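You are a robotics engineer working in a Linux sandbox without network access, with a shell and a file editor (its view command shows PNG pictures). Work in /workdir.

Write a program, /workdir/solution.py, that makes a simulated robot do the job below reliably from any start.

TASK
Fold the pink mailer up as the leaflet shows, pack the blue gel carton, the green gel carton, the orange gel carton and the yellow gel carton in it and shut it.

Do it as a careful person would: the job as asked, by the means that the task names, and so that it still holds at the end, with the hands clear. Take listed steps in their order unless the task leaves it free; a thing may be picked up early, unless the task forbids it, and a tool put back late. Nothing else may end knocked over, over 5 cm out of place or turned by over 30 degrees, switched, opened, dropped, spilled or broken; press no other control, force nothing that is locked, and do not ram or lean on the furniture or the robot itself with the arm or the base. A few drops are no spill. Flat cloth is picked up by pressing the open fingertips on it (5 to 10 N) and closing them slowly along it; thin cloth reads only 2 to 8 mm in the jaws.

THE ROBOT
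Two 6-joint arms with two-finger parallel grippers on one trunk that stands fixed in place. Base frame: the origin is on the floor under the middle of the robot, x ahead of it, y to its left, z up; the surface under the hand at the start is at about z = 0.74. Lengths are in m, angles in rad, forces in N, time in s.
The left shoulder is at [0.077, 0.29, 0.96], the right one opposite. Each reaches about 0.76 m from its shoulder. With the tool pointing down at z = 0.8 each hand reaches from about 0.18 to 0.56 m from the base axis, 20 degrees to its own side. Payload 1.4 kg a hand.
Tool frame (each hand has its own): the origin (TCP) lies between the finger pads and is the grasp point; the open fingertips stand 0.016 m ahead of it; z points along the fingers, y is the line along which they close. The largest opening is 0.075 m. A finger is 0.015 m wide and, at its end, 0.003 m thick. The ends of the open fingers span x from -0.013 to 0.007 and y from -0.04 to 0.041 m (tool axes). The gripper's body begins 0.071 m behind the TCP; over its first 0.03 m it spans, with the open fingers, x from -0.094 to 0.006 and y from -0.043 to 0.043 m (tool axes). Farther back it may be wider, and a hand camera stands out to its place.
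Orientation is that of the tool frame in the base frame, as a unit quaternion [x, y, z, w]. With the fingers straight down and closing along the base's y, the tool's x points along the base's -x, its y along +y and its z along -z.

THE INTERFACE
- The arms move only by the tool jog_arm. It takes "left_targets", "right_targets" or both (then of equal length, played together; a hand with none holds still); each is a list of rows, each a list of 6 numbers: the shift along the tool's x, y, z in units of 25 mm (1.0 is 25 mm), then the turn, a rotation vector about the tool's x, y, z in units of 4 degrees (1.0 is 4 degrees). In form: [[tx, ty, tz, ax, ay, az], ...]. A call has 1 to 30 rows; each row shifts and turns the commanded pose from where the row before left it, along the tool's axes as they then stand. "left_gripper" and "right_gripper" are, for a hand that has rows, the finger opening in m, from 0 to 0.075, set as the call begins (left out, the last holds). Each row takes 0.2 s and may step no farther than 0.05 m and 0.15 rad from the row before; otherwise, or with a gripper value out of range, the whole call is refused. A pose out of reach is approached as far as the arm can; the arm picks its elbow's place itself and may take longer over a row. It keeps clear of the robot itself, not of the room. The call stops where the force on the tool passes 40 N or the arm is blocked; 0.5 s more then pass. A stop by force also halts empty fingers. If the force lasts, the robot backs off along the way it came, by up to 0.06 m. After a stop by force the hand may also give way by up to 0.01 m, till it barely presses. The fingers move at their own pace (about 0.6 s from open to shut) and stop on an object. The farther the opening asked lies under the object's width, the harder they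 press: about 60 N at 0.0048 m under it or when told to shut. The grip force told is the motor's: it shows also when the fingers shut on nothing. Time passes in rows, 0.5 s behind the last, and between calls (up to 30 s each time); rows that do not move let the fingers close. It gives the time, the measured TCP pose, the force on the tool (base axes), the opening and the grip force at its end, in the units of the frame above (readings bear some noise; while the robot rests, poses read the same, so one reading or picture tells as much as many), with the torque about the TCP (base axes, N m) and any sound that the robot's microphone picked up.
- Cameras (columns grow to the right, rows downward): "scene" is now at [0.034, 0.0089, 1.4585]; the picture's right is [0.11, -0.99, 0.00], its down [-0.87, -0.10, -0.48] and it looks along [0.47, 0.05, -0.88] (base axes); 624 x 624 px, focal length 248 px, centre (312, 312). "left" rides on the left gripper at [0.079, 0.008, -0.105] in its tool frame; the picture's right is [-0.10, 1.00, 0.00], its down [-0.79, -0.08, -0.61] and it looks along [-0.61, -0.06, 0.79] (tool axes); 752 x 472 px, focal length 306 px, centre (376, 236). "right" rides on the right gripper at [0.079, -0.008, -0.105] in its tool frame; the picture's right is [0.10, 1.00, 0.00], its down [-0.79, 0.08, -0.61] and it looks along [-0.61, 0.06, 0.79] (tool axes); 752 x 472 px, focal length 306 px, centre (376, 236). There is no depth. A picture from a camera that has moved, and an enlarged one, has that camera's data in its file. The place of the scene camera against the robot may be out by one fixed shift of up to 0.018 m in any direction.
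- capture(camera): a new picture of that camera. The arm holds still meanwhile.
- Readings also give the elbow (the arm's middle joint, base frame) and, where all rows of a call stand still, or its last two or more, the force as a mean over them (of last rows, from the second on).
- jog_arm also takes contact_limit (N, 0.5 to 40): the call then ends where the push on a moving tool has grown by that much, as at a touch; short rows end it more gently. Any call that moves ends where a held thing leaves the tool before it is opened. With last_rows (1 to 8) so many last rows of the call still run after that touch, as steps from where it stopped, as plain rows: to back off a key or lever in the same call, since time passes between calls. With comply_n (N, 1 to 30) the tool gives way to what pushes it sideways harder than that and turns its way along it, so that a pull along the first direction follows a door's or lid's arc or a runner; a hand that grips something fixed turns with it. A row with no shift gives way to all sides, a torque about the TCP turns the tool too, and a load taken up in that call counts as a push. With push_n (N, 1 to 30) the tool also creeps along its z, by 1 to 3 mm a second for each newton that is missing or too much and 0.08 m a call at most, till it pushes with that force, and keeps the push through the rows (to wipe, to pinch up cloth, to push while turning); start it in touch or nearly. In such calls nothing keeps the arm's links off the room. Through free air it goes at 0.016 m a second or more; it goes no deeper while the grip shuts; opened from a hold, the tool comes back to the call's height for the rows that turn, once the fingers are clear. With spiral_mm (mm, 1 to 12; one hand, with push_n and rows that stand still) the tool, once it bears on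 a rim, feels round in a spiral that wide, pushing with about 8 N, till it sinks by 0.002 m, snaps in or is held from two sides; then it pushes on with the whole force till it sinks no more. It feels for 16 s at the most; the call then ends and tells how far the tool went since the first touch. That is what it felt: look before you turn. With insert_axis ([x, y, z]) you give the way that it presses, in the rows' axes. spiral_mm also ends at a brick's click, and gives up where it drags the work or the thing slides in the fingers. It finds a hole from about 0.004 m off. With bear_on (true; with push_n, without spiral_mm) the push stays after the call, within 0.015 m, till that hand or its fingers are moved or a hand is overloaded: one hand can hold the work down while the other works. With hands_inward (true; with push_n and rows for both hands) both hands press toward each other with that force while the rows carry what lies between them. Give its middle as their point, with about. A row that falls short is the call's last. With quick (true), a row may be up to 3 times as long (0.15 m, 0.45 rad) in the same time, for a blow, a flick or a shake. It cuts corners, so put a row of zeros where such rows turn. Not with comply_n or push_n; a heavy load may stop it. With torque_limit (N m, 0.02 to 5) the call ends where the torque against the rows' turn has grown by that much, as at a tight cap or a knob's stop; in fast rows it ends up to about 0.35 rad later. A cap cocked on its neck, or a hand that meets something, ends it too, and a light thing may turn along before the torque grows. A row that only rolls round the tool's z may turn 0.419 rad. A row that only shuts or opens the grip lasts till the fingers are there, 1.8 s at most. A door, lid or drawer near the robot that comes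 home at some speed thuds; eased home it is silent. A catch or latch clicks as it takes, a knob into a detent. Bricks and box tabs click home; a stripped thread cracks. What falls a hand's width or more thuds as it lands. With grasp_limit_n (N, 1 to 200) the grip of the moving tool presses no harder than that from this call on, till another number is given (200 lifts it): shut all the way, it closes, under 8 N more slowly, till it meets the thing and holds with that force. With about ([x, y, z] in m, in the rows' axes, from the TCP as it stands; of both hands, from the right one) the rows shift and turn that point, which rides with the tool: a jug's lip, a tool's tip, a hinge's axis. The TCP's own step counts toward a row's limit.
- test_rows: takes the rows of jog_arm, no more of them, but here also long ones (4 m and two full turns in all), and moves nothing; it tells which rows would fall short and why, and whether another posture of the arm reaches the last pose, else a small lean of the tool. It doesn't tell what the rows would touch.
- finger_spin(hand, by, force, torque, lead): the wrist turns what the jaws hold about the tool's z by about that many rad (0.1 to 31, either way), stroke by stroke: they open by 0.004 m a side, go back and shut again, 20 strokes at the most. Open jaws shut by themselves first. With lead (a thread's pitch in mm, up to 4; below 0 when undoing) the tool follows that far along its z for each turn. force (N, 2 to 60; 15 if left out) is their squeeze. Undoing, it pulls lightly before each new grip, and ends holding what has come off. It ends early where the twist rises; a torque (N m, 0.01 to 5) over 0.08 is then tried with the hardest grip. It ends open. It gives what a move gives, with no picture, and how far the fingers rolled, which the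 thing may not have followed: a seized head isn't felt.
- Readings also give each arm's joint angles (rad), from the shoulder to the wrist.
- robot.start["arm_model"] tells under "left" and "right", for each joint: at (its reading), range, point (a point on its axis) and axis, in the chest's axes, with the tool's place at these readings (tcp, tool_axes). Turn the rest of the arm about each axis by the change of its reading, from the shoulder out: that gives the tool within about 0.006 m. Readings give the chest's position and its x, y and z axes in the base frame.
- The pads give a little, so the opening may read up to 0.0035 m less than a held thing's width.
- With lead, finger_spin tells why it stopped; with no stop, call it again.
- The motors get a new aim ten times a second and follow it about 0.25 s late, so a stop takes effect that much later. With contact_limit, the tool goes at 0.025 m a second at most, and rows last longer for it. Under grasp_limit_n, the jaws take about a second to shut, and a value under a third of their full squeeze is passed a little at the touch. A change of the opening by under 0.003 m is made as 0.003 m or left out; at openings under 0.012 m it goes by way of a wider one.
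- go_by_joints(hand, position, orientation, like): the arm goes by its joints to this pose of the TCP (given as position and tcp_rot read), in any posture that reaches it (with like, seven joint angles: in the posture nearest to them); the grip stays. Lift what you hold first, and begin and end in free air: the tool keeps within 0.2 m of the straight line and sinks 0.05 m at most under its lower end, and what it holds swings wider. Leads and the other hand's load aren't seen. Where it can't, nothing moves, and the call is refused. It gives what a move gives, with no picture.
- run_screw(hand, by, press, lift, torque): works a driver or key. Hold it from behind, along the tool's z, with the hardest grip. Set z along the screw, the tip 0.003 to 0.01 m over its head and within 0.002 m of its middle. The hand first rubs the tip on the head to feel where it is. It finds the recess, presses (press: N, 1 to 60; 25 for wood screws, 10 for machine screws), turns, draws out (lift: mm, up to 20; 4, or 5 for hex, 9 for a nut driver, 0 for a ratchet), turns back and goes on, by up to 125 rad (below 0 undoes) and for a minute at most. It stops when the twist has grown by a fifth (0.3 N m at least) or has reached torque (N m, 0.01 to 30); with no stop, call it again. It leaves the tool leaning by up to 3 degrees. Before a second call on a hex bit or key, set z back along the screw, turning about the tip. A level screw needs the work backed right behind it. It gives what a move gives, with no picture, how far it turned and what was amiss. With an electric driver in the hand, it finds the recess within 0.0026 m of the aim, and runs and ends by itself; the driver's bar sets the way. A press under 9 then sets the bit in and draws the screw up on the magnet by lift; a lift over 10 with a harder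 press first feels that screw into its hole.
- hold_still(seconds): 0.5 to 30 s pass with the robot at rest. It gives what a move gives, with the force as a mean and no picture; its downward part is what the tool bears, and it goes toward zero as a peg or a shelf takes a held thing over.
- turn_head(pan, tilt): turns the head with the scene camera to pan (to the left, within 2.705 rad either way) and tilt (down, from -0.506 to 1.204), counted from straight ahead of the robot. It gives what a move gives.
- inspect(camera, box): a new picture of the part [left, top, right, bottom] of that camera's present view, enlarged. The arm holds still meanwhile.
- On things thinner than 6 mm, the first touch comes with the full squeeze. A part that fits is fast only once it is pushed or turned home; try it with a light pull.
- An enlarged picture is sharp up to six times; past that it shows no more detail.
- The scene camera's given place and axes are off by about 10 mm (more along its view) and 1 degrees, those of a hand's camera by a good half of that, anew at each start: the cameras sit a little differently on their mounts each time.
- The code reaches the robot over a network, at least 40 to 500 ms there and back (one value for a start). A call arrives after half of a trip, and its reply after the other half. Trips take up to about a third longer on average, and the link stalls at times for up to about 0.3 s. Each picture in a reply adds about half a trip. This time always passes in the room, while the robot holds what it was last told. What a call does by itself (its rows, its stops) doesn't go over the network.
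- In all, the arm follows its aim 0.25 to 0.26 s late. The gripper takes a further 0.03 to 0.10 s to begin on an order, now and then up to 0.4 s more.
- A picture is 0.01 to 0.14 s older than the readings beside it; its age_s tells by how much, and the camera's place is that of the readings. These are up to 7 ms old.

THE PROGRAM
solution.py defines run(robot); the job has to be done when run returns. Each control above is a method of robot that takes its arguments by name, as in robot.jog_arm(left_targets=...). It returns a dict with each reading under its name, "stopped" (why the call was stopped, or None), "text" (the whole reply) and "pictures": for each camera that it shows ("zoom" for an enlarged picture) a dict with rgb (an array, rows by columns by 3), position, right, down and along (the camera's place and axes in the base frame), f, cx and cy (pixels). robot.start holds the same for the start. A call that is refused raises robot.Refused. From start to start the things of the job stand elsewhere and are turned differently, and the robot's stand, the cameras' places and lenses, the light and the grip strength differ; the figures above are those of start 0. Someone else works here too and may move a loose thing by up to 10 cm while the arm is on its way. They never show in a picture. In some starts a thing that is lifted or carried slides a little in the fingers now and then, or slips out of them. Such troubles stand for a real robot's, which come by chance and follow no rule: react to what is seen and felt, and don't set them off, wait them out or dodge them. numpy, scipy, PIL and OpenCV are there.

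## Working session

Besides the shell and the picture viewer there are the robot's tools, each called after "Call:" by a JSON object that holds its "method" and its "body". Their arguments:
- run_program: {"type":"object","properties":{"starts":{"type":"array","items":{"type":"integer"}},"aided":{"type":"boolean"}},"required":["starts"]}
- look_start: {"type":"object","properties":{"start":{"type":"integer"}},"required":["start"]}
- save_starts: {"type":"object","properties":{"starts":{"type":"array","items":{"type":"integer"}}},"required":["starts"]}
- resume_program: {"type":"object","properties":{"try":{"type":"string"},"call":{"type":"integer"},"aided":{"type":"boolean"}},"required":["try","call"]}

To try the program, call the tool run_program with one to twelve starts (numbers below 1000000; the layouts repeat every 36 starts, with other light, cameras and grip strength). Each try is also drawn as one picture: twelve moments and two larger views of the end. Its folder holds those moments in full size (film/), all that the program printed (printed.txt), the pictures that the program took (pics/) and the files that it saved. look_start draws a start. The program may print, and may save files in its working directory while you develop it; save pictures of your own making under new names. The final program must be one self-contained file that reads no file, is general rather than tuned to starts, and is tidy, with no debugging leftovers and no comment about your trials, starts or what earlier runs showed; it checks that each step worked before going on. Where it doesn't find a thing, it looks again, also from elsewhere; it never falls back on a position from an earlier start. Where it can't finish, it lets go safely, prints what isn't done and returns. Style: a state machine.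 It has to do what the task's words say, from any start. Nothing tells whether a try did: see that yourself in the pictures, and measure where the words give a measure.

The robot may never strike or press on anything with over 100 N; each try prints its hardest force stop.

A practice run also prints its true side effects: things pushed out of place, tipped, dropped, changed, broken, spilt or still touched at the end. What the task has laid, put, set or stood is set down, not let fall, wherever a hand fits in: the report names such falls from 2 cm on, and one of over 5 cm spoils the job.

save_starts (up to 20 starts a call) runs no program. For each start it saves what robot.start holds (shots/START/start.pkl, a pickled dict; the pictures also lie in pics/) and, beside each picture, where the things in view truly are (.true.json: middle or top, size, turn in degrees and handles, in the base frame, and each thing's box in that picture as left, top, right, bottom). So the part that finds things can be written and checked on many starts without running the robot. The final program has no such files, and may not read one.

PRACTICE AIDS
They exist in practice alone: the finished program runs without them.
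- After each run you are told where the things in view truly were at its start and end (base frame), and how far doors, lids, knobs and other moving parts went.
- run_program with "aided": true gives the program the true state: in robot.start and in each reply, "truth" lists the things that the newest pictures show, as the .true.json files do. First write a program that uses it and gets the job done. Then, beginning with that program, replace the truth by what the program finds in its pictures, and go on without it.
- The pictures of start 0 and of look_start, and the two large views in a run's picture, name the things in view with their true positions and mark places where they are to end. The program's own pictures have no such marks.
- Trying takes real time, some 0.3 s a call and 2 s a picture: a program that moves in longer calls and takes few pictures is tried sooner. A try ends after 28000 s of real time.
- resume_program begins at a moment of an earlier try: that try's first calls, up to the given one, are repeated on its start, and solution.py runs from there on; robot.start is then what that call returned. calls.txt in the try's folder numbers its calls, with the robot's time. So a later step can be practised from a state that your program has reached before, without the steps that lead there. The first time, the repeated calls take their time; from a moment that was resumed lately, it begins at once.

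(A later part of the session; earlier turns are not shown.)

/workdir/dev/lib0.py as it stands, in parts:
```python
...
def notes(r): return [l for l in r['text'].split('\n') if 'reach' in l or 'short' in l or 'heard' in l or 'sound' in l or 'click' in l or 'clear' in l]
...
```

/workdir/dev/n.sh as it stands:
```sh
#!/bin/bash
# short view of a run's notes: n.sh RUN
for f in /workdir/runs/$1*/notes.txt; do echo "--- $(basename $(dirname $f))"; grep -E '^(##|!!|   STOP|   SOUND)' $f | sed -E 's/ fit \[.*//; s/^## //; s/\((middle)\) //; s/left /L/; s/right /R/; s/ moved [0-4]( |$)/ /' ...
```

Call:
{"method": "run_program", "body": {"starts": [1,4,5,7,8,9,10,11], "aided": true}}

```text
start 1: the program ran to its end; ended at 571 s after 263 calls; force stops 0; side effects: none; picture: runs/078_start1/film.png
truly, at the start (base frame, m): pink mailer middle [0.286, 0.177, 0.741], turned -49.0 degrees; blue gel carton middle [0.572, -0.173, 0.766], turned -18.0 degrees; pink mailer inside top [0.289, 0.179, 0.743], turned -49.0 degrees; green gel carton middle [0.597, -0.107, 0.766], turned -23.0 degrees; orange gel carton middle [0.621, -0.042, 0.766], turned -20.0 degrees; yellow gel carton middle [0.646, 0.024, 0.766], turned -24.0 degrees; pink mailer right front ear middle [0.3, 0.012, 0.741], turned to -0.0 degrees (shut 90.0, open 0.0); pink mailer right inner wall middle [0.422, 0.018, 0.741], turned to 0.0 degrees (shut 90.0, open 0.0); pink mailer front wall middle [0.211, 0.113, 0.741], turned to 0.0 degrees (shut 90.0, open 0.0); pink mailer back wall middle [0.36, 0.241, 0.741], turned to -0.0 degrees (shut 90.0, open 0.0); pink mailer right wall top middle [0.399, 0.044, 0.741], turned to 0.0 degrees (shut 90.0, open 0.0); pink mailer right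 outer wall middle [0.377, 0.07, 0.741], turned to 0.0 degrees (shut 90.0, open 0.0); pink mailer right back ear middle [0.447, 0.137, 0.741], turned to 0.0 degrees (shut 90.0, open 0.0); pink mailer left outer wall middle [0.195, 0.283, 0.741], turned to 0.0 degrees (shut 90.0, open 0.0); pink mailer left back ear middle [0.272, 0.342, 0.741], turned to 0.0 degrees (shut 90.0, open 0.0); pink mailer left wall top middle [0.172, 0.31, 0.741], turned to 0.0 degrees (shut 90.0, open 0.0)
truly, at the end (base frame, m): pink mailer middle [0.328, 0.122, 0.742], turned -21.0 degrees; blue gel carton middle [0.572, -0.173, 0.766], turned -18.0 degrees; pink mailer inside top [0.33, 0.125, 0.743], turned -21.0 degrees; green gel carton middle [0.597, -0.107, 0.766], turned -23.0 degrees; orange gel carton middle [0.621, -0.042, 0.766], turned -20.0 degrees; yellow gel carton middle [0.646, 0.024, 0.766], turned -24.0 degrees; teal face towel middle [0.181, 0.632, 0.762], its own corners [[0.196, 0.749, 0.745], [0.204, 0.615, 0.743], [0.249, 0.655, 0.753], [0.032, 0.642, 0.743]], 24% lying open; pink mailer left lid wing middle [0.285, 0.348, 0.742], turned to 0.0 degrees (shut 90.0, open 0.0); pink mailer left back ear middle [0.237, 0.26, 0.742], turned to 0.0 degrees (shut 90.0, open 0.0); pink mailer left inner wall middle [0.133, 0.196, 0.742], turned to -0.0 degrees (shut 90.0, open 0.0); pink mailer tuck flap middle [0.43, 0.39, 0.742], turned to 0.0 degrees (shut 90.0, open 0.0); pink mailer left wall top middle [0.165, 0.184, 0.742], turned to -0.0 degrees (shut 90.0, open 0.0); pink mailer lid middle [0.397, 0.303, 0.742], turned to 0.0 degrees (shut 90.0, open 0.0); pink mailer left outer wall middle [0.197, 0.171, 0.742], turned to 0.0 degrees (shut 90.0, open 0.0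); pink mailer back wall middle [0.363, 0.213, 0.742], turned to -0.0 degrees (shut 90.0, open 0.0)
truly, parts that move: pink mailer right front ear turns from 90 (shut) to 0 (open) degrees: -0 at the start, -0 to 0.6 on the way, 0.6 at the end; pink mailer right inner wall turns from 90 (shut) to 0 (open) degrees: 0 at the start, 0 to 0 on the way, -0 at the end; pink mailer front wall turns from 90 (shut) to 0 (open) degrees: 0 at the start, 0 to 0.3 on the way, 0 at the end; pink mailer back wall turns from 90 (shut) to 0 (open) degrees: -0 at the start, -0.2 to -0 on the way, -0 at the end; pink mailer right wall top turns from 90 (shut) to 0 (open) degrees: 0 at the start, 0 to 0 on the way, -0 at the end; pink mailer right outer wall turns from 90 (shut) to 0 (open) degrees: 0 at the start, 0 to 0 on the way, 0 at the end; pink mailer right back ear turns from 90 (shut) to 0 (open) degrees: 0 at the start, 0 to 0 on the way, 0 at the end; pink mailer left outer wall turns from 90 (shut) to 0 (open) degrees: 0 at the start, 0 to 0 on the way, 0 at the end
Not done: stopped in fold_walls; the mailer is not shut; cartons not packed: blue, green, orange, yellow.
t 571 cpu 67 mem 629

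start 4: the program ran to its end; ended at 3003 s after 1392 calls; force stops 0; side effects: none; picture: runs/078_start4/film.png
truly, at the start (base frame, m): pink mailer middle [0.283, 0.175, 0.741], turned -45.0 degrees; blue gel carton middle [0.656, 0.055, 0.766], turned -145.0 degrees; pink mailer inside top [0.286, 0.178, 0.743], turned -45.0 degrees; green gel carton middle [0.693, -0.004, 0.766], turned -150.0 degrees; orange gel carton middle [0.731, -0.063, 0.766], turned -147.0 degrees; yellow gel carton middle [0.768, -0.122, 0.766], turned -151.0 degrees; pink mailer front wall middle [0.214, 0.107, 0.741], turned to 0.0 degrees (shut 90.0, open 0.0); pink mailer back wall middle [0.353, 0.244, 0.741], turned to -0.0 degrees (shut 90.0, open 0.0); pink mailer right outer wall middle [0.381, 0.075, 0.741], turned to 0.0 degrees (shut 90.0, open 0.0); pink mailer right front ear middle [0.309, 0.011, 0.741], turned to -0.0 degrees (shut 90.0, open 0.0); pink mailer left outer wall middle [0.185, 0.275, 0.741], turned to 0.0 degrees (shut 90.0, open 0.0); pink mailer right back ear middle [0.447, 0.147, 0.741], turned to 0.0 degrees (shut 90.0, open 0.0); pink mailer right wall top middle [0.406, 0.051, 0.741], turned to 0.0 degrees (shut 90.0, open 0.0); pink mailer left back ear middle [0.258, 0.339, 0.741], turned to 0.0 degrees (shut 90.0, open 0.0); pink mailer right inner wall middle [0.43, 0.026, 0.741], turned to 0.0 degrees (shut 90.0, open 0.0); pink mailer lid middle [0.422, 0.312, 0.741], turned to 0.0 degrees (shut 90.0, open 0.0)
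truly, at the end (base frame, m): pink mailer middle [0.383, 0.054, 0.741], turned -92.0 degrees; blue gel carton middle [0.373, -0.013, 0.761], turned 179.0 degrees; green gel carton middle [0.382, 0.126, 0.761], turned 179.0 degrees; orange gel carton middle [0.377, 0.032, 0.761], turned 179.0 degrees; yellow gel carton middle [0.377, 0.078, 0.761], turned 179.0 degrees; teal face towel middle [0.181, 0.632, 0.762], its own corners [[0.196, 0.749, 0.745], [0.204, 0.615, 0.743], [0.249, 0.655, 0.753], [0.032, 0.642, 0.743]], 24% lying open
truly, parts that move: pink mailer front wall turns from 90 (shut) to 0 (open) degrees: 0 at the start, 0 to 138.9 on the way, 89.4 at the end; pink mailer back wall turns from 90 (shut) to 0 (open) degrees: -0 at the start, -0 to 138 on the way, 90.6 at the end; pink mailer right outer wall turns from 90 (shut) to 0 (open) degrees: 0 at the start, 0 to 90.6 on the way, 89.6 at the end; pink mailer right front ear turns from 90 (shut) to 0 (open) degrees: -0 at the start, -6.3 to 149 on the way, 89.6 at the end; pink mailer left outer wall turns from 90 (shut) to 0 (open) degrees: 0 at the start, -0.1 to 90.4 on the way, 89.6 at the end; pink mailer right back ear turns from 90 (shut) to 0 (open) degrees: 0 at the start, -10.1 to 153.1 on the way, 89.6 at the end; pink mailer right wall top turns from 90 (shut) to 0 (open) degrees: 0 at the start, -0.2 to 98.2 on the way, 80 at the end; pink mailer left back ear turns from 90 (shut) to 0 (open) degrees: 0 at the start, 0 to 151.7 on the way, 89.6 at the end
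Done: the mailer is folded, packed and shut.
t 3002 cpu 294 mem 631

start 5: the program ran to its end; ended at 1237 s after 469 calls; force stops 0; side effects: none; picture: runs/078_start5/film.png
truly, at the start (base frame, m): pink mailer middle [0.312, 0.097, 0.741], turned -24.0 degrees; blue gel carton middle [0.585, -0.222, 0.766], turned -4.0 degrees; pink mailer inside top [0.314, 0.1, 0.743], turned -24.0 degrees; green gel carton middle [0.594, -0.153, 0.766], turned -9.0 degrees; orange gel carton middle [0.602, -0.083, 0.766], turned -6.0 degrees; yellow gel carton middle [0.611, -0.014, 0.766], turned -10.0 degrees; pink mailer back wall middle [0.351, 0.187, 0.741], turned to -0.0 degrees (shut 90.0, open 0.0); pink mailer front wall middle [0.273, 0.007, 0.741], turned to 0.0 degrees (shut 90.0, open 0.0); pink mailer right outer wall middle [0.44, 0.04, 0.741], turned to 0.0 degrees (shut 90.0, open 0.0); pink mailer left outer wall middle [0.184, 0.153, 0.741], turned to 0.0 degrees (shut 90.0, open 0.0); pink mailer right back ear middle [0.474, 0.131, 0.741], turned to 0.0 degrees (shut 90.0, open 0.0); pink mailer right front ear middle [0.396, -0.046, 0.741], turned to -0.0 degrees (shut 90.0, open 0.0); pink mailer right wall top middle [0.472, 0.026, 0.741], turned to 0.0 degrees (shut 90.0, open 0.0); pink mailer left back ear middle [0.227, 0.24, 0.741], turned to 0.0 degrees (shut 90.0, open 0.0); pink mailer lid middle [0.39, 0.275, 0.741], turned to 0.0 degrees (shut 90.0, open 0.0); pink mailer right inner wall middle [0.503, 0.013, 0.741], turned to 0.0 degrees (shut 90.0, open 0.0)
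truly, at the end (base frame, m): pink mailer middle [0.355, 0.145, 0.752], turned -120.0 degrees; blue gel carton middle [0.585, -0.222, 0.766], turned -4.0 degrees; pink mailer inside top [0.358, 0.143, 0.753], turned -120.0 degrees; green gel carton middle [0.594, -0.157, 0.766], turned -5.0 degrees; orange gel carton middle [0.614, -0.123, 0.766], turned -5.0 degrees; yellow gel carton middle [0.64, -0.073, 0.766], turned 4.0 degrees; teal face towel middle [0.181, 0.632, 0.762], its own corners [[0.196, 0.749, 0.745], [0.204, 0.615, 0.743], [0.249, 0.655, 0.753], [0.032, 0.642, 0.743]], 24% lying open; pink mailer left front ear middle [0.326, 0.301, 0.776], turned to -61.9 degrees (shut 90.0, open 0.0); pink mailer front wall middle [0.285, 0.187, 0.79], turned to 51.3 degrees (shut 90.0, open 0.0); pink mailer left inner wall middle [0.461, 0.325, 0.757], turned to 0.0 degrees (shut 90.0, open 0.0); pink mailer left wall top middle [0.444, 0.296, 0.756], turned to 0.1 degrees (shut 90.0, open 0.0); pink mailer left outer wall middle [0.426, 0.266, 0.754], turned to 3.1 degrees (shut 90.0, open 0.0)
truly, parts that move: pink mailer back wall turns from 90 (shut) to 0 (open) degrees: -0 at the start, -0 to 29 on the way, 29 at the end; pink mailer front wall turns from 90 (shut) to 0 (open) degrees: 0 at the start, 0 to 88.9 on the way, 51.3 at the end; pink mailer right outer wall turns from 90 (shut) to 0 (open) degrees: 0 at the start, -2.7 to 3.1 on the way, 0.1 at the end; pink mailer left outer wall turns from 90 (shut) to 0 (open) degrees: 0 at the start, 0 to 15.8 on the way, 3.1 at the end; pink mailer right back ear turns from 90 (shut) to 0 (open) degrees: 0 at the start, 0 to 59.4 on the way, 17.6 at the end; pink mailer right front ear turns from 90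 (shut) to 0 (open) degrees: -0 at the start, -77.1 to 2.1 on the way, -22 at the end; pink mailer right wall top turns from 90 (shut) to 0 (open) degrees: 0 at the start, 0 to 0 on the way, -0 at the end; pink mailer left back ear turns from 90 (shut) to 0 (open) degrees: 0 at the start, -1.9 to 12.8 on the way, -1.2 at the end
Not done: stopped in fold_walls; the mailer is not shut; cartons not packed: blue, green, orange, yellow.
t 1237 cpu 188 mem 639

start 7: the program ran to its end; ended at 2898 s after 1149 calls; force stops 0; side effects: none; picture: runs/078_start7/film.png
truly, at the start (base frame, m): pink mailer middle [0.402, -0.069, 0.741], turned -71.0 degrees; blue gel carton middle [0.419, -0.454, 0.766], turned -90.0 degrees; pink mailer inside top [0.406, -0.068, 0.743], turned -71.0 degrees; green gel carton middle [0.489, -0.457, 0.766], turned -95.0 degrees; orange gel carton middle [0.559, -0.461, 0.766], turned -92.0 degrees; yellow gel carton middle [0.629, -0.465, 0.766], turned -96.0 degrees; pink mailer front wall middle [0.309, -0.1, 0.741], turned to 0.0 degrees (shut 90.0, open 0.0); pink mailer left front ear middle [0.267, 0.028, 0.741], turned to -0.0 degrees (shut 90.0, open 0.0); pink mailer left outer wall middle [0.357, 0.064, 0.741], turned to 0.0 degrees (shut 90.0, open 0.0); pink mailer left wall top middle [0.346, 0.097, 0.741], turned to 0.0 degrees (shut 90.0, open 0.0); pink mailer left inner wall middle [0.335, 0.129, 0.741], turned to 0.0 degrees (shut 90.0, open 0.0); pink mailer right front ear middle [0.353, -0.227, 0.741], turned to -0.0 degrees (shut 90.0, open 0.0); pink mailer back wall middle [0.495, -0.038, 0.741], turned to -0.0 degrees (shut 90.0, open 0.0); pink mailer left back ear middle [0.451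, 0.09, 0.741], turned to 0.0 degrees (shut 90.0, open 0.0); pink mailer right outer wall middle [0.446, -0.202, 0.741], turned to 0.0 degrees (shut 90.0, open 0.0); pink mailer right wall top middle [0.458, -0.235, 0.741], turned to 0.0 degrees (shut 90.0, open 0.0)
truly, at the end (base frame, m): pink mailer middle [0.368, 0.032, 0.741], turned -75.0 degrees; blue gel carton middle [0.384, -0.034, 0.761], turned 17.0 degrees; pink mailer inside top [0.372, 0.033, 0.743], turned -75.0 degrees; green gel carton middle [0.49, -0.452, 0.766], turned -94.0 degrees; orange gel carton middle [0.559, -0.46, 0.766], turned -92.0 degrees; yellow gel carton middle [0.629, -0.464, 0.766], turned -96.0 degrees; pink mailer left lid wing middle [0.385, 0.138, 0.871], turned to 89.4 degrees (shut 90.0, open 0.0)
truly, parts that move: pink mailer front wall turns from 90 (shut) to 0 (open) degrees: 0 at the start, 0 to 139.4 on the way, 90 at the end; pink mailer left front ear turns from 90 (shut) to 0 (open) degrees: -0 at the start, -6.7 to 144.9 on the way, 89.6 at the end; pink mailer left outer wall turns from 90 (shut) to 0 (open) degrees: 0 at the start, 0 to 90.4 on the way, 89.6 at the end; pink mailer left wall top turns from 90 (shut) to 0 (open) degrees: 0 at the start, -0.1 to 99.2 on the way, 80.4 at the end; pink mailer left inner wall turns from 90 (shut) to 0 (open) degrees: 0 at the start, 0 to 99.2 on the way, 98.8 at the end; pink mailer right front ear turns from 90 (shut) to 0 (open) degrees: -0 at the start, -6.7 to 150.8 on the way, 89.6 at the end; pink mailer back wall turns from 90 (shut) to 0 (open) degrees: -0 at the start, -0 to 136.7 on the way, 89.4 at the end; pink mailer left back ear turns from 90 (shut) to 0 (open) degrees: 0 at the start, -17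 to 148.7 on the way, 89.6 at the end
Not done: stopped in pack; the mailer is not shut; cartons not packed: green, orange, yellow.
t 2898 cpu 297 mem 666

start 8: the program ran to its end; ended at 3017 s after 1436 calls; force stops 1, the hardest at 40 N; side effects: none; picture: runs/078_start8/film.png
truly, at the start (base frame, m): pink mailer middle [0.376, 0.012, 0.741], turned -59.0 degrees; blue gel carton middle [0.426, -0.32, 0.766], turned -142.0 degrees; pink mailer inside top [0.379, 0.014, 0.743], turned -59.0 degrees; green gel carton middle [0.465, -0.378, 0.766], turned -148.0 degrees; orange gel carton middle [0.505, -0.436, 0.766], turned -145.0 degrees; yellow gel carton middle [0.544, -0.494, 0.766], turned -149.0 degrees; pink mailer front wall middle [0.292, -0.037, 0.741], turned to 0.0 degrees (shut 90.0, open 0.0); pink mailer left front ear middle [0.224, 0.079, 0.741], turned to -0.0 degrees (shut 90.0, open 0.0); pink mailer left outer wall middle [0.305, 0.133, 0.741], turned to 0.0 degrees (shut 90.0, open 0.0); pink mailer right front ear middle [0.361, -0.153, 0.741], turned to -0.0 degrees (shut 90.0, open 0.0); pink mailer left wall top middle [0.287, 0.163, 0.741], turned to 0.0 degrees (shut 90.0, open 0.0); pink mailer back wall middle [0.46, 0.062, 0.741], turned to -0.0 degrees (shut 90.0, open 0.0); pink mailer right outer wall middle [0.447, -0.108, 0.741], turned to 0.0 degrees (shut 90.0, open 0.0); pink mailer left inner wall middle [0.269, 0.192, 0.741], turned to 0.0 degrees (shut 90.0, open 0.0); pink mailer left back ear middle [0.39, 0.178, 0.741], turned to 0.0 degrees (shut 90.0, open 0.0); pink mailer right wall top middle [0.465, -0.138, 0.741], turned to 0.0 degrees (shut 90.0, open 0.0)
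truly, at the end (base frame, m): pink mailer middle [0.389, 0.061, 0.741], turned -99.0 degrees; pink mailer inside top [0.392, 0.06, 0.743], turned -99.0 degrees; yellow gel carton middle [0.377, 0.037, 0.761], turned 173.0 degrees; carton board middle [0.485, -0.407, 0.744], turned -146.0 degrees; pink mailer left front ear middle [0.368, 0.17, 0.772], turned to 89.6 degrees (shut 90.0, open 0.0)
truly, parts that move: pink mailer front wall turns from 90 (shut) to 0 (open) degrees: 0 at the start, 0 to 139 on the way, 89.3 at the end; pink mailer left front ear turns from 90 (shut) to 0 (open) degrees: -0 at the start, -6.5 to 150 on the way, 89.6 at the end; pink mailer left outer wall turns from 90 (shut) to 0 (open) degrees: 0 at the start, -0.1 to 90.4 on the way, 89.6 at the end; pink mailer right front ear turns from 90 (shut) to 0 (open) degrees: -0 at the start, -6.5 to 148.3 on the way, 89.6 at the end; pink mailer left wall top turns from 90 (shut) to 0 (open) degrees: 0 at the start, 0 to 98.6 on the way, 80.1 at the end; pink mailer back wall turns from 90 (shut) to 0 (open) degrees: -0 at the start, -0 to 138 on the way, 91.2 at the end; pink mailer right outer wall turns from 90 (shut) to 0 (open) degrees: 0 at the start, 0 to 90.6 on the way, 89.6 at the end; pink mailer left inner wall turns from 90 (shut) to 0 (open) degrees: 0 at the start, 0 to 108.2 on the way, 99.1 at the end
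Done: the mailer is folded, packed and shut.
t 3016 cpu 111 mem 644

start 9: the program ran to its end; ended at 664 s after 360 calls; force stops 0; side effects: none; picture: runs/078_start9/film.png
truly, at the start (base frame, m): pink mailer middle [0.357, 0.334, 0.741], turned -11.0 degrees; blue gel carton middle [0.678, 0.097, 0.766], turned 144.0 degrees; pink mailer inside top [0.358, 0.338, 0.743], turned -11.0 degrees; green gel carton middle [0.634, 0.043, 0.766], turned 139.0 degrees; orange gel carton middle [0.59, -0.011, 0.766], turned 142.0 degrees; yellow gel carton middle [0.545, -0.065, 0.766], turned 138.0 degrees; pink mailer back wall middle [0.376, 0.43, 0.741], turned to -0.0 degrees (shut 90.0, open 0.0); pink mailer front wall middle [0.338, 0.238, 0.741], turned to 0.0 degrees (shut 90.0, open 0.0); pink mailer left outer wall middle [0.22, 0.362, 0.741], turned to 0.0 degrees (shut 90.0, open 0.0); pink mailer right outer wall middle [0.494, 0.307, 0.741], turned to 0.0 degrees (shut 90.0, open 0.0); pink mailer left back ear middle [0.244, 0.455, 0.741], turned to 0.0 degrees (shut 90.0, open 0.0); pink mailer right back ear middle [0.508, 0.403, 0.741], turned to 0.0 degrees (shut 90.0, open 0.0); pink mailer left wall top middle [0.185, 0.368, 0.741], turned to 0.0 degrees (shut 90.0, open 0.0); pink mailer lid middle [0.395, 0.525, 0.741], turned to 0.0 degrees (shut 90.0, open 0.0); pink mailer left front ear middle [0.206, 0.266, 0.741], turned to -0.0 degrees (shut 90.0, open 0.0); pink mailer right wall top middle [0.528, 0.3, 0.741], turned to 0.0 degrees (shut 90.0, open 0.0)
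truly, at the end (base frame, m): pink mailer middle [0.315, 0.144, 0.775], turned -73.0 degrees; blue gel carton middle [0.678, 0.097, 0.766], turned 144.0 degrees; pink mailer inside top [0.319, 0.145, 0.774], turned -73.0 degrees; green gel carton middle [0.634, 0.043, 0.766], turned 139.0 degrees; orange gel carton middle [0.59, -0.011, 0.766], turned 142.0 degrees; yellow gel carton middle [0.545, -0.065, 0.766], turned 138.0 degrees; pink mailer left inner wall middle [0.255, 0.344, 0.775], turned to 0.0 degrees (shut 90.0, open 0.0); pink mailer left front ear middle [0.23, 0.259, 0.836], turned to -1.2 degrees (shut 90.0, open 0.0); pink mailer left wall top middle [0.264, 0.311, 0.775], turned to 0.0 degrees (shut 90.0, open 0.0); pink mailer left outer wall middle [0.274, 0.278, 0.775], turned to 0.0 degrees (shut 90.0, open 0.0); teal face towel middle [0.217, 0.738, 0.762], its own corners [[0.231, 0.855, 0.745], [0.24, 0.721, 0.743], [0.285, 0.761, 0.753], [0.067, 0.748, 0.743]], 24% lying open; pink mailer left back ear middle [0.361, 0.296, 0.753], turned to 21.0 degrees (shut 90.0, open 0.0); pink mailer front wall middle [0.27, 0.13, 0.837], turned to 81.0 degrees (shut 90.0, open 0.0); pink mailer left lid wing middle [0.46, 0.313, 0.742], turned to 0.1 degrees (shut 90.0, open 0.0)
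truly, parts that move: pink mailer back wall turns from 90 (shut) to 0 (open) degrees: -0 at the start, -0.1 to 29.3 on the way, 29.2 at the end; pink mailer front wall turns from 90 (shut) to 0 (open) degrees: 0 at the start, 0 to 138.8 on the way, 81 at the end; pink mailer left outer wall turns from 90 (shut) to 0 (open) degrees: 0 at the start, 0 to 0 on the way, 0 at the end; pink mailer right outer wall turns from 90 (shut) to 0 (open) degrees: 0 at the start, 0 to 1.1 on the way, 0.3 at the end; pink mailer left back ear turns from 90 (shut) to 0 (open) degrees: 0 at the start, 0 to 51.5 on the way, 21 at the end; pink mailer right back ear turns from 90 (shut) to 0 (open) degrees: 0 at the start, 0 to 1.2 on the way, 1.1 at the end; pink mailer left wall top turns from 90 (shut) to 0 (open) degrees: 0 at the start, 0 to 0 on the way, 0 at the end; pink mailer lid turns from 90 (shut) to 0 (open) degrees: 0 at the start, 0 to 0.4 on the way, 0.4 at the end
Not done: stopped in fold_walls; the mailer is not shut; cartons not packed: blue, green, orange, yellow.
t 664 cpu 62 mem 642

start 10: the program did not end by itself; ended at 265 s after 139 calls; force stops 0; side effects: none; picture: runs/078_start10/film.png
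truly, at the start (base frame, m): pink mailer middle [0.283, 0.174, 0.741], turned -18.0 degrees; blue gel carton middle [0.726, 0.073, 0.766], turned 146.0 degrees; pink mailer inside top [0.284, 0.177, 0.743], turned -18.0 degrees; green gel carton middle [0.683, 0.017, 0.766], turned 141.0 degrees; orange gel carton middle [0.64, -0.038, 0.766], turned 144.0 degrees; yellow gel carton middle [0.598, -0.094, 0.766], turned 140.0 degrees; pink mailer right outer wall middle [0.416, 0.13, 0.741], turned to 0.0 degrees (shut 90.0, open 0.0); pink mailer back wall middle [0.314, 0.267, 0.741], turned to -0.0 degrees (shut 90.0, open 0.0); pink mailer right back ear middle [0.441, 0.223, 0.741], turned to 0.0 degrees (shut 90.0, open 0.0); pink mailer right wall top middle [0.449, 0.119, 0.741], turned to 0.0 degrees (shut 90.0, open 0.0); pink mailer front wall middle [0.252, 0.081, 0.741], turned to 0.0 degrees (shut 90.0, open 0.0); pink mailer right front ear middle [0.381, 0.039, 0.741], turned to -0.0 degrees (shut 90.0, open 0.0); pink mailer right inner wall middle [0.481, 0.108, 0.741], turned to 0.0 degrees (shut 90.0, open 0.0); pink mailer lid middle [0.344, 0.358, 0.741], turned to 0.0 degrees (shut 90.0, open 0.0); pink mailer right lid wing middle [0.459, 0.322, 0.741], turned to 0.0 degrees (shut 90.0, open 0.0); pink mailer left outer wall middle [0.15, 0.218, 0.741], turned to 0.0 degrees (shut 90.0, open 0.0)
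truly, at the end (base frame, m): pink mailer middle [0.391, 0.14, 0.742], turned -53.0 degrees; blue gel carton middle [0.726, 0.072, 0.766], turned 146.0 degrees; pink mailer inside top [0.394, 0.142, 0.743], turned -53.0 degrees; green gel carton middle [0.683, 0.017, 0.766], turned 141.0 degrees; orange gel carton middle [0.641, -0.039, 0.766], turned 144.0 degrees; yellow gel carton middle [0.598, -0.095, 0.766], turned 140.0 degrees; teal face towel middle [0.181, 0.632, 0.762], its own corners [[0.196, 0.749, 0.745], [0.204, 0.615, 0.743], [0.249, 0.655, 0.753], [0.032, 0.642, 0.743]], 24% lying open; pink mailer left inner wall middle [0.266, 0.307, 0.742], turned to 0.0 degrees (shut 90.0, open 0.0); pink mailer left wall top middle [0.286, 0.279, 0.742], turned to 0.0 degrees (shut 90.0, open 0.0); pink mailer left outer wall middle [0.307, 0.252, 0.742], turned to 0.0 degrees (shut 90.0, open 0.0); pink mailer left back ear middle [0.388, 0.306, 0.742], turned to 0.0 degrees (shut 90.0, open 0.0); pink mailer left front ear middle [0.233, 0.189, 0.742], turned to 0.0 degrees (shut 90.0, open 0.0); pink mailer left lid wing middle [0.475, 0.354, 0.742], turned to 0.0 degrees (shut 90.0, open 0.0)
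truly, parts that move: pink mailer right outer wall turns from 90 (shut) to 0 (open) degrees: 0 at the start, 0 to 0.1 on the way, 0.1 at the end; pink mailer back wall turns from 90 (shut) to 0 (open) degrees: -0 at the start, -0 to -0 on the way, -0 at the end; pink mailer right back ear turns from 90 (shut) to 0 (open) degrees: 0 at the start, 0 to 0 on the way, 0 at the end; pink mailer right wall top turns from 90 (shut) to 0 (open) degrees: 0 at the start, 0 to 0 on the way, 0 at the end; pink mailer front wall turns from 90 (shut) to 0 (open) degrees: 0 at the start, 0 to 0 on the way, 0 at the end; pink mailer right front ear turns from 90 (shut) to 0 (open) degrees: -0 at the start, -0 to -0 on the way, 0 at the end; pink mailer right inner wall turns from 90 (shut) to 0 (open) degrees: 0 at the start, 0 to 0 on the way, 0 at the end; pink mailer lid turns from 90 (shut) to 0 (open) degrees: 0 at the start, 0 to 0 on the way, 0 at the end

start 11: the program did not end by itself; ended at 563 s after 260 calls; force stops 0; side effects: none; picture: runs/078_start11/film.png
truly, at the start (base frame, m): pink mailer middle [0.316, 0.192, 0.741], turned -28.0 degrees; blue gel carton middle [0.568, -0.181, 0.766], turned -10.0 degrees; pink mailer inside top [0.318, 0.196, 0.743], turned -28.0 degrees; green gel carton middle [0.584, -0.113, 0.766], turned -15.0 degrees; orange gel carton middle [0.6, -0.044, 0.766], turned -12.0 degrees; yellow gel carton middle [0.616, 0.024, 0.766], turned -16.0 degrees; pink mailer front wall middle [0.27, 0.106, 0.741], turned to 0.0 degrees (shut 90.0, open 0.0); pink mailer left outer wall middle [0.192, 0.258, 0.741], turned to 0.0 degrees (shut 90.0, open 0.0); pink mailer back wall middle [0.362, 0.279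, 0.741], turned to -0.0 degrees (shut 90.0, open 0.0); pink mailer right outer wall middle [0.44, 0.127, 0.741], turned to 0.0 degrees (shut 90.0, open 0.0); pink mailer right front ear middle [0.39, 0.044, 0.741], turned to -0.0 degrees (shut 90.0, open 0.0); pink mailer left back ear middle [0.242, 0.341, 0.741], turned to 0.0 degrees (shut 90.0, open 0.0); pink mailer right wall top middle [0.471, 0.111, 0.741], turned to 0.0 degrees (shut 90.0, open 0.0); pink mailer right back ear middle [0.48, 0.215, 0.741], turned to 0.0 degrees (shut 90.0, open 0.0); pink mailer lid middle [0.407, 0.364, 0.741], turned to 0.0 degrees (shut 90.0, open 0.0); pink mailer right inner wall middle [0.501, 0.095, 0.741], turned to 0.0 degrees (shut 90.0, open 0.0)
truly, at the end (base frame, m): pink mailer middle [0.348, 0.184, 0.742], turned -60.0 degrees; blue gel carton middle [0.568, -0.181, 0.766], turned -10.0 degrees; pink mailer inside top [0.352, 0.186, 0.743], turned -60.0 degrees; green gel carton middle [0.584, -0.113, 0.766], turned -15.0 degrees; orange gel carton middle [0.6, -0.044, 0.766], turned -12.0 degrees; yellow gel carton middle [0.616, 0.024, 0.766], turned -16.0 degrees; pink mailer left inner wall middle [0.244, 0.365, 0.742], turned to 0.0 degrees (shut 90.0, open 0.0); teal face towel middle [0.181, 0.703, 0.762], its own corners [[0.196, 0.82, 0.745], [0.204, 0.686, 0.743], [0.249, 0.725, 0.753], [0.032, 0.713, 0.743]], 24% lying open; pink mailer left wall top middle [0.261, 0.336, 0.742], turned to 0.0 degrees (shut 90.0, open 0.0); pink mailer left outer wall middle [0.278, 0.305, 0.742], turned to 0.0 degrees (shut 90.0, open 0.0); pink mailer left front ear middle [0.197, 0.253, 0.742], turned to 0.0 degrees (shut 90.0, open 0.0); pink mailer left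 back ear middle [0.365, 0.349, 0.742], turned to 0.0 degrees (shut 90.0, open 0.0); pink mailer left lid wing middle [0.458, 0.386, 0.742], turned to 0.0 degrees (shut 90.0, open 0.0)
truly, parts that move: pink mailer front wall turns from 90 (shut) to 0 (open) degrees: 0 at the start, 0 to 0 on the way, -0 at the end; pink mailer left outer wall turns from 90 (shut) to 0 (open) degrees: 0 at the start, 0 to 0 on the way, 0 at the end; pink mailer back wall turns from 90 (shut) to 0 (open) degrees: -0 at the start, -0 to -0 on the way, -0 at the end; pink mailer right outer wall turns from 90 (shut) to 0 (open) degrees: 0 at the start, 0 to 0 on the way, 0 at the end; pink mailer right front ear turns from 90 (shut) to 0 (open) degrees: -0 at the start, -0 to -0 on the way, -0 at the end; pink mailer left back ear turns from 90 (shut) to 0 (open) degrees: 0 at the start, 0 to 0 on the way, 0 at the end; pink mailer right wall top turns from 90 (shut) to 0 (open) degrees: 0 at the start, 0 to 0 on the way, -0 at the end; pink mailer right back ear turns from 90 (shut) to 0 (open) degrees: 0 at the start, 0 to 0 on the way, 0 at the end
```

```bash
cd /workdir; awk 'NR%6==1' /tmp/mon.txt | cut -c1-110 | head -24; cat runs/078_start10/printed.txt | tail -3; for s in 1 5 9; do dev/n.sh 078_start$s/ 2>/dev/null; done; ls runs/078_start1
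```

```text
00:27:02 Mem: 3984 372 3247 13 591 3611 1.29 0.79 0.54 3/128 14516 2
00:30:02 Mem: 3984 3254 473 13 485 730 1.71 1.23 0.75 3/168 14648 34
00:33:25 Mem: 3984 3744 259 13 203 239 2.52 2.46 1.36 1/161 14713 30
00:38:28 Mem: 3984 3532 520 13 112 452 16.21 7.15 3.30 7/172 14796 27
00:41:29 Mem: 3984 2555 1349 13 302 1428 1.17 4.09 2.78 2/148 19502 18
00:44:29 Mem: 3984 2587 1403 13 216 1396 0.35 2.41 2.36 2/148 24657 18
00:47:29 Mem: 3984 2588 1429 13 181 1396 0.46 1.51 2.01 2/148 29582 18
00:50:29 Mem: 3984 2589 1440 13 157 1394 0.08 0.87 1.67 2/148 888 18
00:53:29 Mem: 3984 2595 1437 13 152 1389 0.15 0.57 1.40 1/147 5279 18
00:56:29 Mem: 3984 2040 1896 13 272 1944 0.22 0.42 1.19 2/143 8697 14
00:59:29 Mem: 3984 2027 1990 13 180 1957 0.04 0.25 0.99 1/142 11219 14
01:02:29 Mem: 3984 2023 2000 13 168 1961 0.08 0.18 0.83 1/143 13953 14
01:05:29 Mem: 3984 2014 2020 13 147 1970 0.06 0.11 0.68 2/143 16793 14
01:08:29 Mem: 3984 2005 2037 13 131 1979 0.11 0.11 0.57 2/142 19796 14
01:11:29 Mem: 3984 2013 2014 13 161 1971 0.31 0.24 0.54 1/145 24520 14
01:14:30 Mem: 3984 2031 1996 13 159 1952 0.54 0.33 0.52 2/142 30298 14
01:17:30 Mem: 3984 2038 1986 13 168 1946 0.55 0.45 0.54 3/144 3401 14
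01:20:30 Mem: 3984 2037 1988 13 165 1947 0.61 0.52 0.55 2/143 8735 14
01:23:30 Mem: 3984 2043 1975 13 178 1940 0.60 0.58 0.56 2/143 15038 14
01:26:30 Mem: 3984 1487 2429 13 293 2497 0.46 0.54 0.55 2/139 18240 10
01:29:30 Mem: 3984 915 3029 13 266 3069 0.04 0.30 0.45 2/134 19537 6
01:32:30 Mem: 3984 354 3538 13 317 3630 0.00 0.16 0.36 2/128 19826 2
--- 
--- 
--- 
calls.txt
film
film.png
meta.pkl
notes.txt
pics
printed.txt
solution.py
```

```bash
cd /workdir && cat > dev/n.sh <<'E'
#!/bin/bash
# short view of a run's notes: n.sh RUN [START] [WIDTH]
for f in /workdir/runs/$1_start${2:-*}/notes.txt; do echo "--- $(basename $(dirname $f))"; grep -E '^(##|!!|   STOP|   SOUND)' $f | sed -E 's/ fit \[.*//; s/^## //; s/\((middle)\) //; s/left /L/; s/right /R/; s/ moved [0-4]( |$)/ /; s/ d0\.(0.|1[0-4])//' | cut -c1-${3:-150} | uniq; done
E
for s in 1 5 9; do dev/n.sh 078 $s; done
```

```text
--- 078_start1
c77 drag to [381. 121.  64.] R 0.0 ->  | (351,132,60) moved 32
!! Trouble in bring_in: the arm was stopped: t: 195.9
c94 drag to [311. 108.  69.] L 0.1 ->  | (319,118,69) moved 35
c174 pry front L 0.3 -> F=0 | (318,118,69)
c194 pry front L 0.3 -> F=0 | (318,118,69)
c214 pry front L 0.3 -> F=0 | (318,118,69)
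c234 pry front L 0.3 -> F=2 | (317,119,69)
c254 pry front L 0.3 -> F=0 | (318,119,69)
!! Trouble in fold_walls: pry front did not work
!! Not done: stopped in fold_walls; the mailer is not shut; cartons not packed: blue, green, orange, yellow.
--- 078_start5
c138 pry front L 0.3 -> F=22 | (312,94,65)
c157 fold front L 0.0 -> F=81 | (316,104,66) moved 11
c181 pry ear (Rback ear) L 0.3 -> RBE=26 | (317,104,66)
   STOP stopped in row 5 (Lhand): the arm was blocked; the commanded pose is now the measured one
!! Trouble in fold_walls: the arm was stopped: stopped in row 5 (Lhand): the arm was blocked; the commanded pose is now the measured one
c198 drag to [300. 160.  10.] L 0.0 -> tuck=66 RBE=30 Ro=11 Ri=-3 Rw=-4 LBE=3 Lo=4 Lw=-3 | (307,77,36) moved 29 d0.21 ERR LFE=111 Lw=-6 pos [ 9. -4.]
!! Trouble in fold_walls: the fingers missed the card
c215 drag to [283. 133.  13.] L 0.1 -> RBE=34 Rw=-0 | (296,63,28) moved 18 ERR LFE=120 Lw=-5
   STOP stopped in row 4 (Lhand): the arm was blocked; the commanded pose is now the measured one
!! Trouble in fold_walls: the arm was stopped: stopped in row 4 (Lhand): the arm was blocked; the commanded pose is now the measured one
c232 drag to [282. 130.  12.] L 0.5 -> F=90 B=55 lid=66 LBE=6 Lw=3 | (351,155,74) moved 108 d0.23 ERR B=53 lid=66 tuck=66 LBE=-6 Lo=-12 pos [47. -6.]
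!! Trouble in fold_walls: the fingers missed the card
c253 drag to [380.  60.   0.] L 0.6 -> F=86 B=49 tuck=55 Ri=-7 Rw=-11 LBE=0 Lw=0 | (325,150,68) moved 27 d0.19 ERR B=48 lid=66 tuck=55 LFE=86 LBE=-8 L
c271 drag to [380.  60.   0.] L 0.0 -> F=72 B=8 lid=-16 tuck=60 RBE=31 Ri=-10 Rw=15 LBE=8 Lo=11 Lw=-7 | (390,98,-0) moved 39 d0.20 ERR LFE=68 Lo=7
c303 raise back (Rback ear) RL 0.2 -> F=70 B=21 lid=0 RFE=-15 RBE=32 Ro=2 Ri=-4 LBE=4 Lo=3 Lw=6 | (391,97,-1) ERR LFE=68
!! Trouble in fold_walls: the mailer has been moved
c312 raise back (Rback ear) RL 0.1 -> F=51 Ri=-0 Rw=10 LFE=6 Lw=10 | (390,97,-1) ERR LFE=74
!! Trouble in fold_walls: the fingers missed the card
c325 fold front R 0.0 -> F=51 tuck=61 Rw=4 LFE=3 LBE=0 Lw=13 | (384,121,-16) moved 25 ERR LFE=72
!! Trouble in fold_walls: the fingers missed the card
c341 fold front R 0.0 -> F=72 B=11 tuck=0 Ro=3 Ri=3 Rw=0 LFE=0 Lw=3 | (358,138,-27) moved 31 d0.16 ERR F=23 LFE=69
c371 raise back (Rback ear) RL 0.1 -> F=67 B=19 RBE=20 Ro=0 LFE=8 Lw=0 | (357,140,-28) ERR F=16 LFE=75
c398 raise back (Rback ear) RL 0.1 -> F=71 B=10 lid=15 tuck=-3 RFE=-11 RBE=18 LFE=3 LBE=5 Lo=0 Lw=5 | (358,140,-29) d0.21 ERR F=20 LFE=68
c429 raise back (Rback ear) RL 0.1 -> F=66 B=16 lid=4 RFE=-4 RBE=19 LFE=7 LBE=0 Li=13 | (355,141,-30) ERR F=15 LFE=70 Li=13
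c460 raise back (Rback ear) RL 0.1 -> B=18 lid=0 tuck=-0 RBE=18 Rw=0 LFE=10 | (354,142,-32) ERR F=15 LFE=72 Li=13
!! Trouble in fold_walls: raise back (Rback ear) did not work
!! Not done: stopped in fold_walls; the mailer is not shut; cartons not packed: blue, green, orange, yellow.
--- 078_start9
c77 drag to [340. 226.  56.] L 0.0 ->  | (348,267,55) moved 42
c158 pry front L 0.3 -> F=23 | (347,267,55)
c177 fold front L 0.0 -> F=84 | (355,266,55) moved 8
c198 pry ear (Lback ear) L 0.2 -> LBE=-0 | (356,266,55)
c221 pry ear (Lback ear) L 0.2 -> LBE=25 | (356,265,55)
c240 drag to [300. 160.  20.] L 0.0 ->  | (305,163,20) moved 6
c271 raise back (Lback ear) LR 0.2 -> B=30 LBE=28 | (305,163,20) ERR LBE=6
!! Trouble in fold_walls: the fingers missed the card
c286 fold back (Lback ear) L 0.2 -> B=30 LBE=21 | (312,150,17) moved 15 pos [-9. -2.]
!! Trouble in fold_walls: the mailer has been moved
c295 fold back (Lback ear) L 0.1 ->  | (312,150,17) pos [-9. -2.]
!! Trouble in fold_walls: the fingers missed the card
c310 fold back (Lback ear) L 0.1 -> B=30 LBE=21 | (313,146,16) pos [-10.  -2.]
!! Trouble in fold_walls: the fingers missed the card
c324 fold back (Lback ear) L 0.1 -> B=30 RBE=3 LBE=22 | (313,143,16) pos [-10.  -2.]
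!! Trouble in fold_walls: the fingers missed the card
c336 fold back (Lback ear) L 0.1 -> B=30 LBE=22 | (313,142,16) pos [-11.  -2.]
!! Trouble in fold_walls: the fingers missed the card
c351 fold back (Lback ear) L 0.1 -> B=30 LBE=22 | (313,140,16) pos [-11.  -2.]
!! Trouble in fold_walls: fold back (Lback ear) did not work
!! Not done: stopped in fold_walls; the mailer is not shut; cartons not packed: blue, green, orange, yellow.
```

```bash
cd /workdir && grep -v "^   check" runs/078_start1/notes.txt | sed -n 1,42p | cut -c1-260; echo; grep -n "c198" -B16 runs/078_start5/notes.txt | cut -c1-200 | head -40
```

```text
CAL 10 / 10 off [-9.6 -2.6] [[0.5, 0.4, 0.4, 0.2, 0.2, 0.1], [0.7, 0.7, 1.8, 0.5, 0.2, 0.3]] camshift [-24.4  10.1  12.3]
    [-0.5  0.2 -0.3  2.2  0.4 -0.3] [  74.9    7.  -100.5]
    [-0.6  0.4  0.4  3.1 -0.2 -2.8] [  81.3   -9.9 -111.1]
   cartons [[-13.0, -4.0], [-13.0, -4.0], [-11.0, -4.0], [-11.0, -5.0]]
== drag to [381. 121.  64.] R 0.0 t116
   tip [135.  -95.    1.4] z [  0.   0. -10.] x [-10.  -0.  -0.]
 pushed  r c72 gap 0.0 lag -2 -2 -2 rot -0 0 0 F 3 2 -7 |  | mv 80 30 20 
 dragged r c74 gap 0.0 lag 0 -1 1 rot -0 0 -0 F 0 -0 -1 |  | mv -31 -3 -4 
## c77 drag to [381. 121.  64.] R 0.0 ->  | (351,132,60) moved 32 d0.01
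== drag to [311. 108.  69.] L 0.1 t169
   tip [-135.    95.     2.4] z [-1.8  1.  -9.8] x [ 2.9 -9.4 -1.5]
!! Trouble in bring_in: the arm was stopped: t: 195.9
left_position: [0.2242, 0.2408, 0.7599]
left_tcp_rot: [-0.628, 0.773, 0.087, 0.019]
left_wrist_force: [1.9, 0.1, 3.4]
left_ft_torque: [0.06, -0.03, -0.08]
left_finger_gap: 0.0
left_finger_force: 33.1
left_joint angles: [0.229, 0.19, 0.0, 2.649, 0.415, 1.709, 1.602]
left_elbow: [0.128, 0.2841, 1.219]
left hand out of reach, approached as far as the arm can: row 1 (row 1: the arm would meet the robot's body; short by 0.004 m and 0.017 rad)
right_position: [0.1433, -0.5082, 0.9847]
right_tcp_rot: [0.579, 0.813, -0.033, 0.042]
right_wrist_force: [0.0, -0.1, -0.4]
right_ft_torque: [-0.02, 0.02, 0.01]
right_finger_gap: 0.0
right_finger_force: 34.4
right_joint angles: [-1.192, -0.113, 0.0, 1.899, 1.248, 1.581, 0.045]
right_elbow: [0.056, -0.2911, 1.2219]
left joints allow a turn about the tool's z of: [0.0, 0.0]
chest position: [0.0001, 0.0001, 0.9599]
chest axes: [[1.0, 0.0, 0.0], [0.0, 1.0, 0.0], [0.0, 0.0, 1.0]]
head pan, tilt: [0.002, 0.998]
## c94 drag to [311. 108.  69.] L 0.1 ->  | (319,118,69) moved 35 d0.00
CAL 26 / 26 off [-10.5  -2.8] [[1.0, 1.3, 0.6, 0.3, 0.2, 0.2], [1.9, 1.5, 1.9, 0.4, 0.3, 0.2]] camshift [-22.5   8.4  12.8]
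    [-0.5  0.   0.2  2.   0.4 -0.5] [  75.     6.9 -101. ]
    [-0.4  0.5  0.2  3.3 -0.3 -2.8] [  81.   -10.1 -111.8]
   cartons [[-12.0, -3.0], [-13.0, -4.0], [-11.0, -4.0], [-11.0, -5.0]]
== pry front (middle) L 0.3 t336
   tip [ 60.  -96.    1.4] z [ 2.6  0.4 -9.7] x [-9.7  0.1 -2.6]
 shut    l c168 gap 54.0 lag -2 -9 -1 rot -1 0 -1 F 1 -2 -26 |  | mv 0 0 0 
 roll    l c169 gap 50.4 lag -4 -5 -3 rot -1 1 -0 F -1 -1 -16 |  | mv -1 -1 0 

30-## c157 fold front (middle) L 0.0 -> F=81 | (316,104,66) moved 11 d0.00
31-== pry ear (right back ear) L 0.3 t370
32-   tip [134.1 100.    1.4] z [-0.4 -2.6 -9.7] x [ 0.1 -9.7  2.6]
33-   check 151 2
34- shut    l c172 gap 63.9 lag 2 4 -0 rot 1 -1 0 F 2 0 -13 | F=79 | mv 0 1 1 
35- roll    l c173 gap 58.0 lag 3 5 -1 rot 1 -1 0 F 1 -0 -12 | RBE=17 | mv 0 1 1 
36- roll    l c174 gap 57.6 lag 2 4 -1 rot 1 -1 1 F -1 0 -9 | RBE=34 | mv 0 1 1 
37- roll    l c175 gap 55.4 lag 1 5 -3 rot 1 -0 1 F -2 0 -7 | RBE=50 | mv 0 1 1 
38- off     l c179 gap 56.9 lag -1 -0 -1 rot -0 0 -0 F -3 1 2 | RBE=27 | mv 0 1 1 
39-## c181 pry ear (right back ear) L 0.3 -> RBE=26 | (317,104,66) moved 1 d0.14
40-== drag to [300. 160.  10.] L 0.0 t427
41-   tip [ 70.  -74.4  44.3] z [-0.   1.8 -9.8] x [-10.  -0.   0.]
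42-   check 22 0
43- pinch   l c191 gap 2.5 lag 2 2 2 rot 0 -0 0 F 0 0 1 | F=78 LFE=-26 | mv -1 2 2 
44-   STOP stopped in row 5 (left hand): the arm was blocked; the commanded pose is now the measured one
45-!! Trouble in fold_walls: the arm was stopped: stopped in row 5 (left hand): the arm was blocked; the commanded pose is now the measured one
46:## c198 drag to [300. 160.  10.] L 0.0 -> tuck=66 RBE=30 Ro=11 Ri=-3 Rw=-4 LBE=3 Lo=4 Lw=-3 | (307,77,36) moved 29 d0.21 ERR LFE=111 Lw=-6 pos [ 9. -4.]
```

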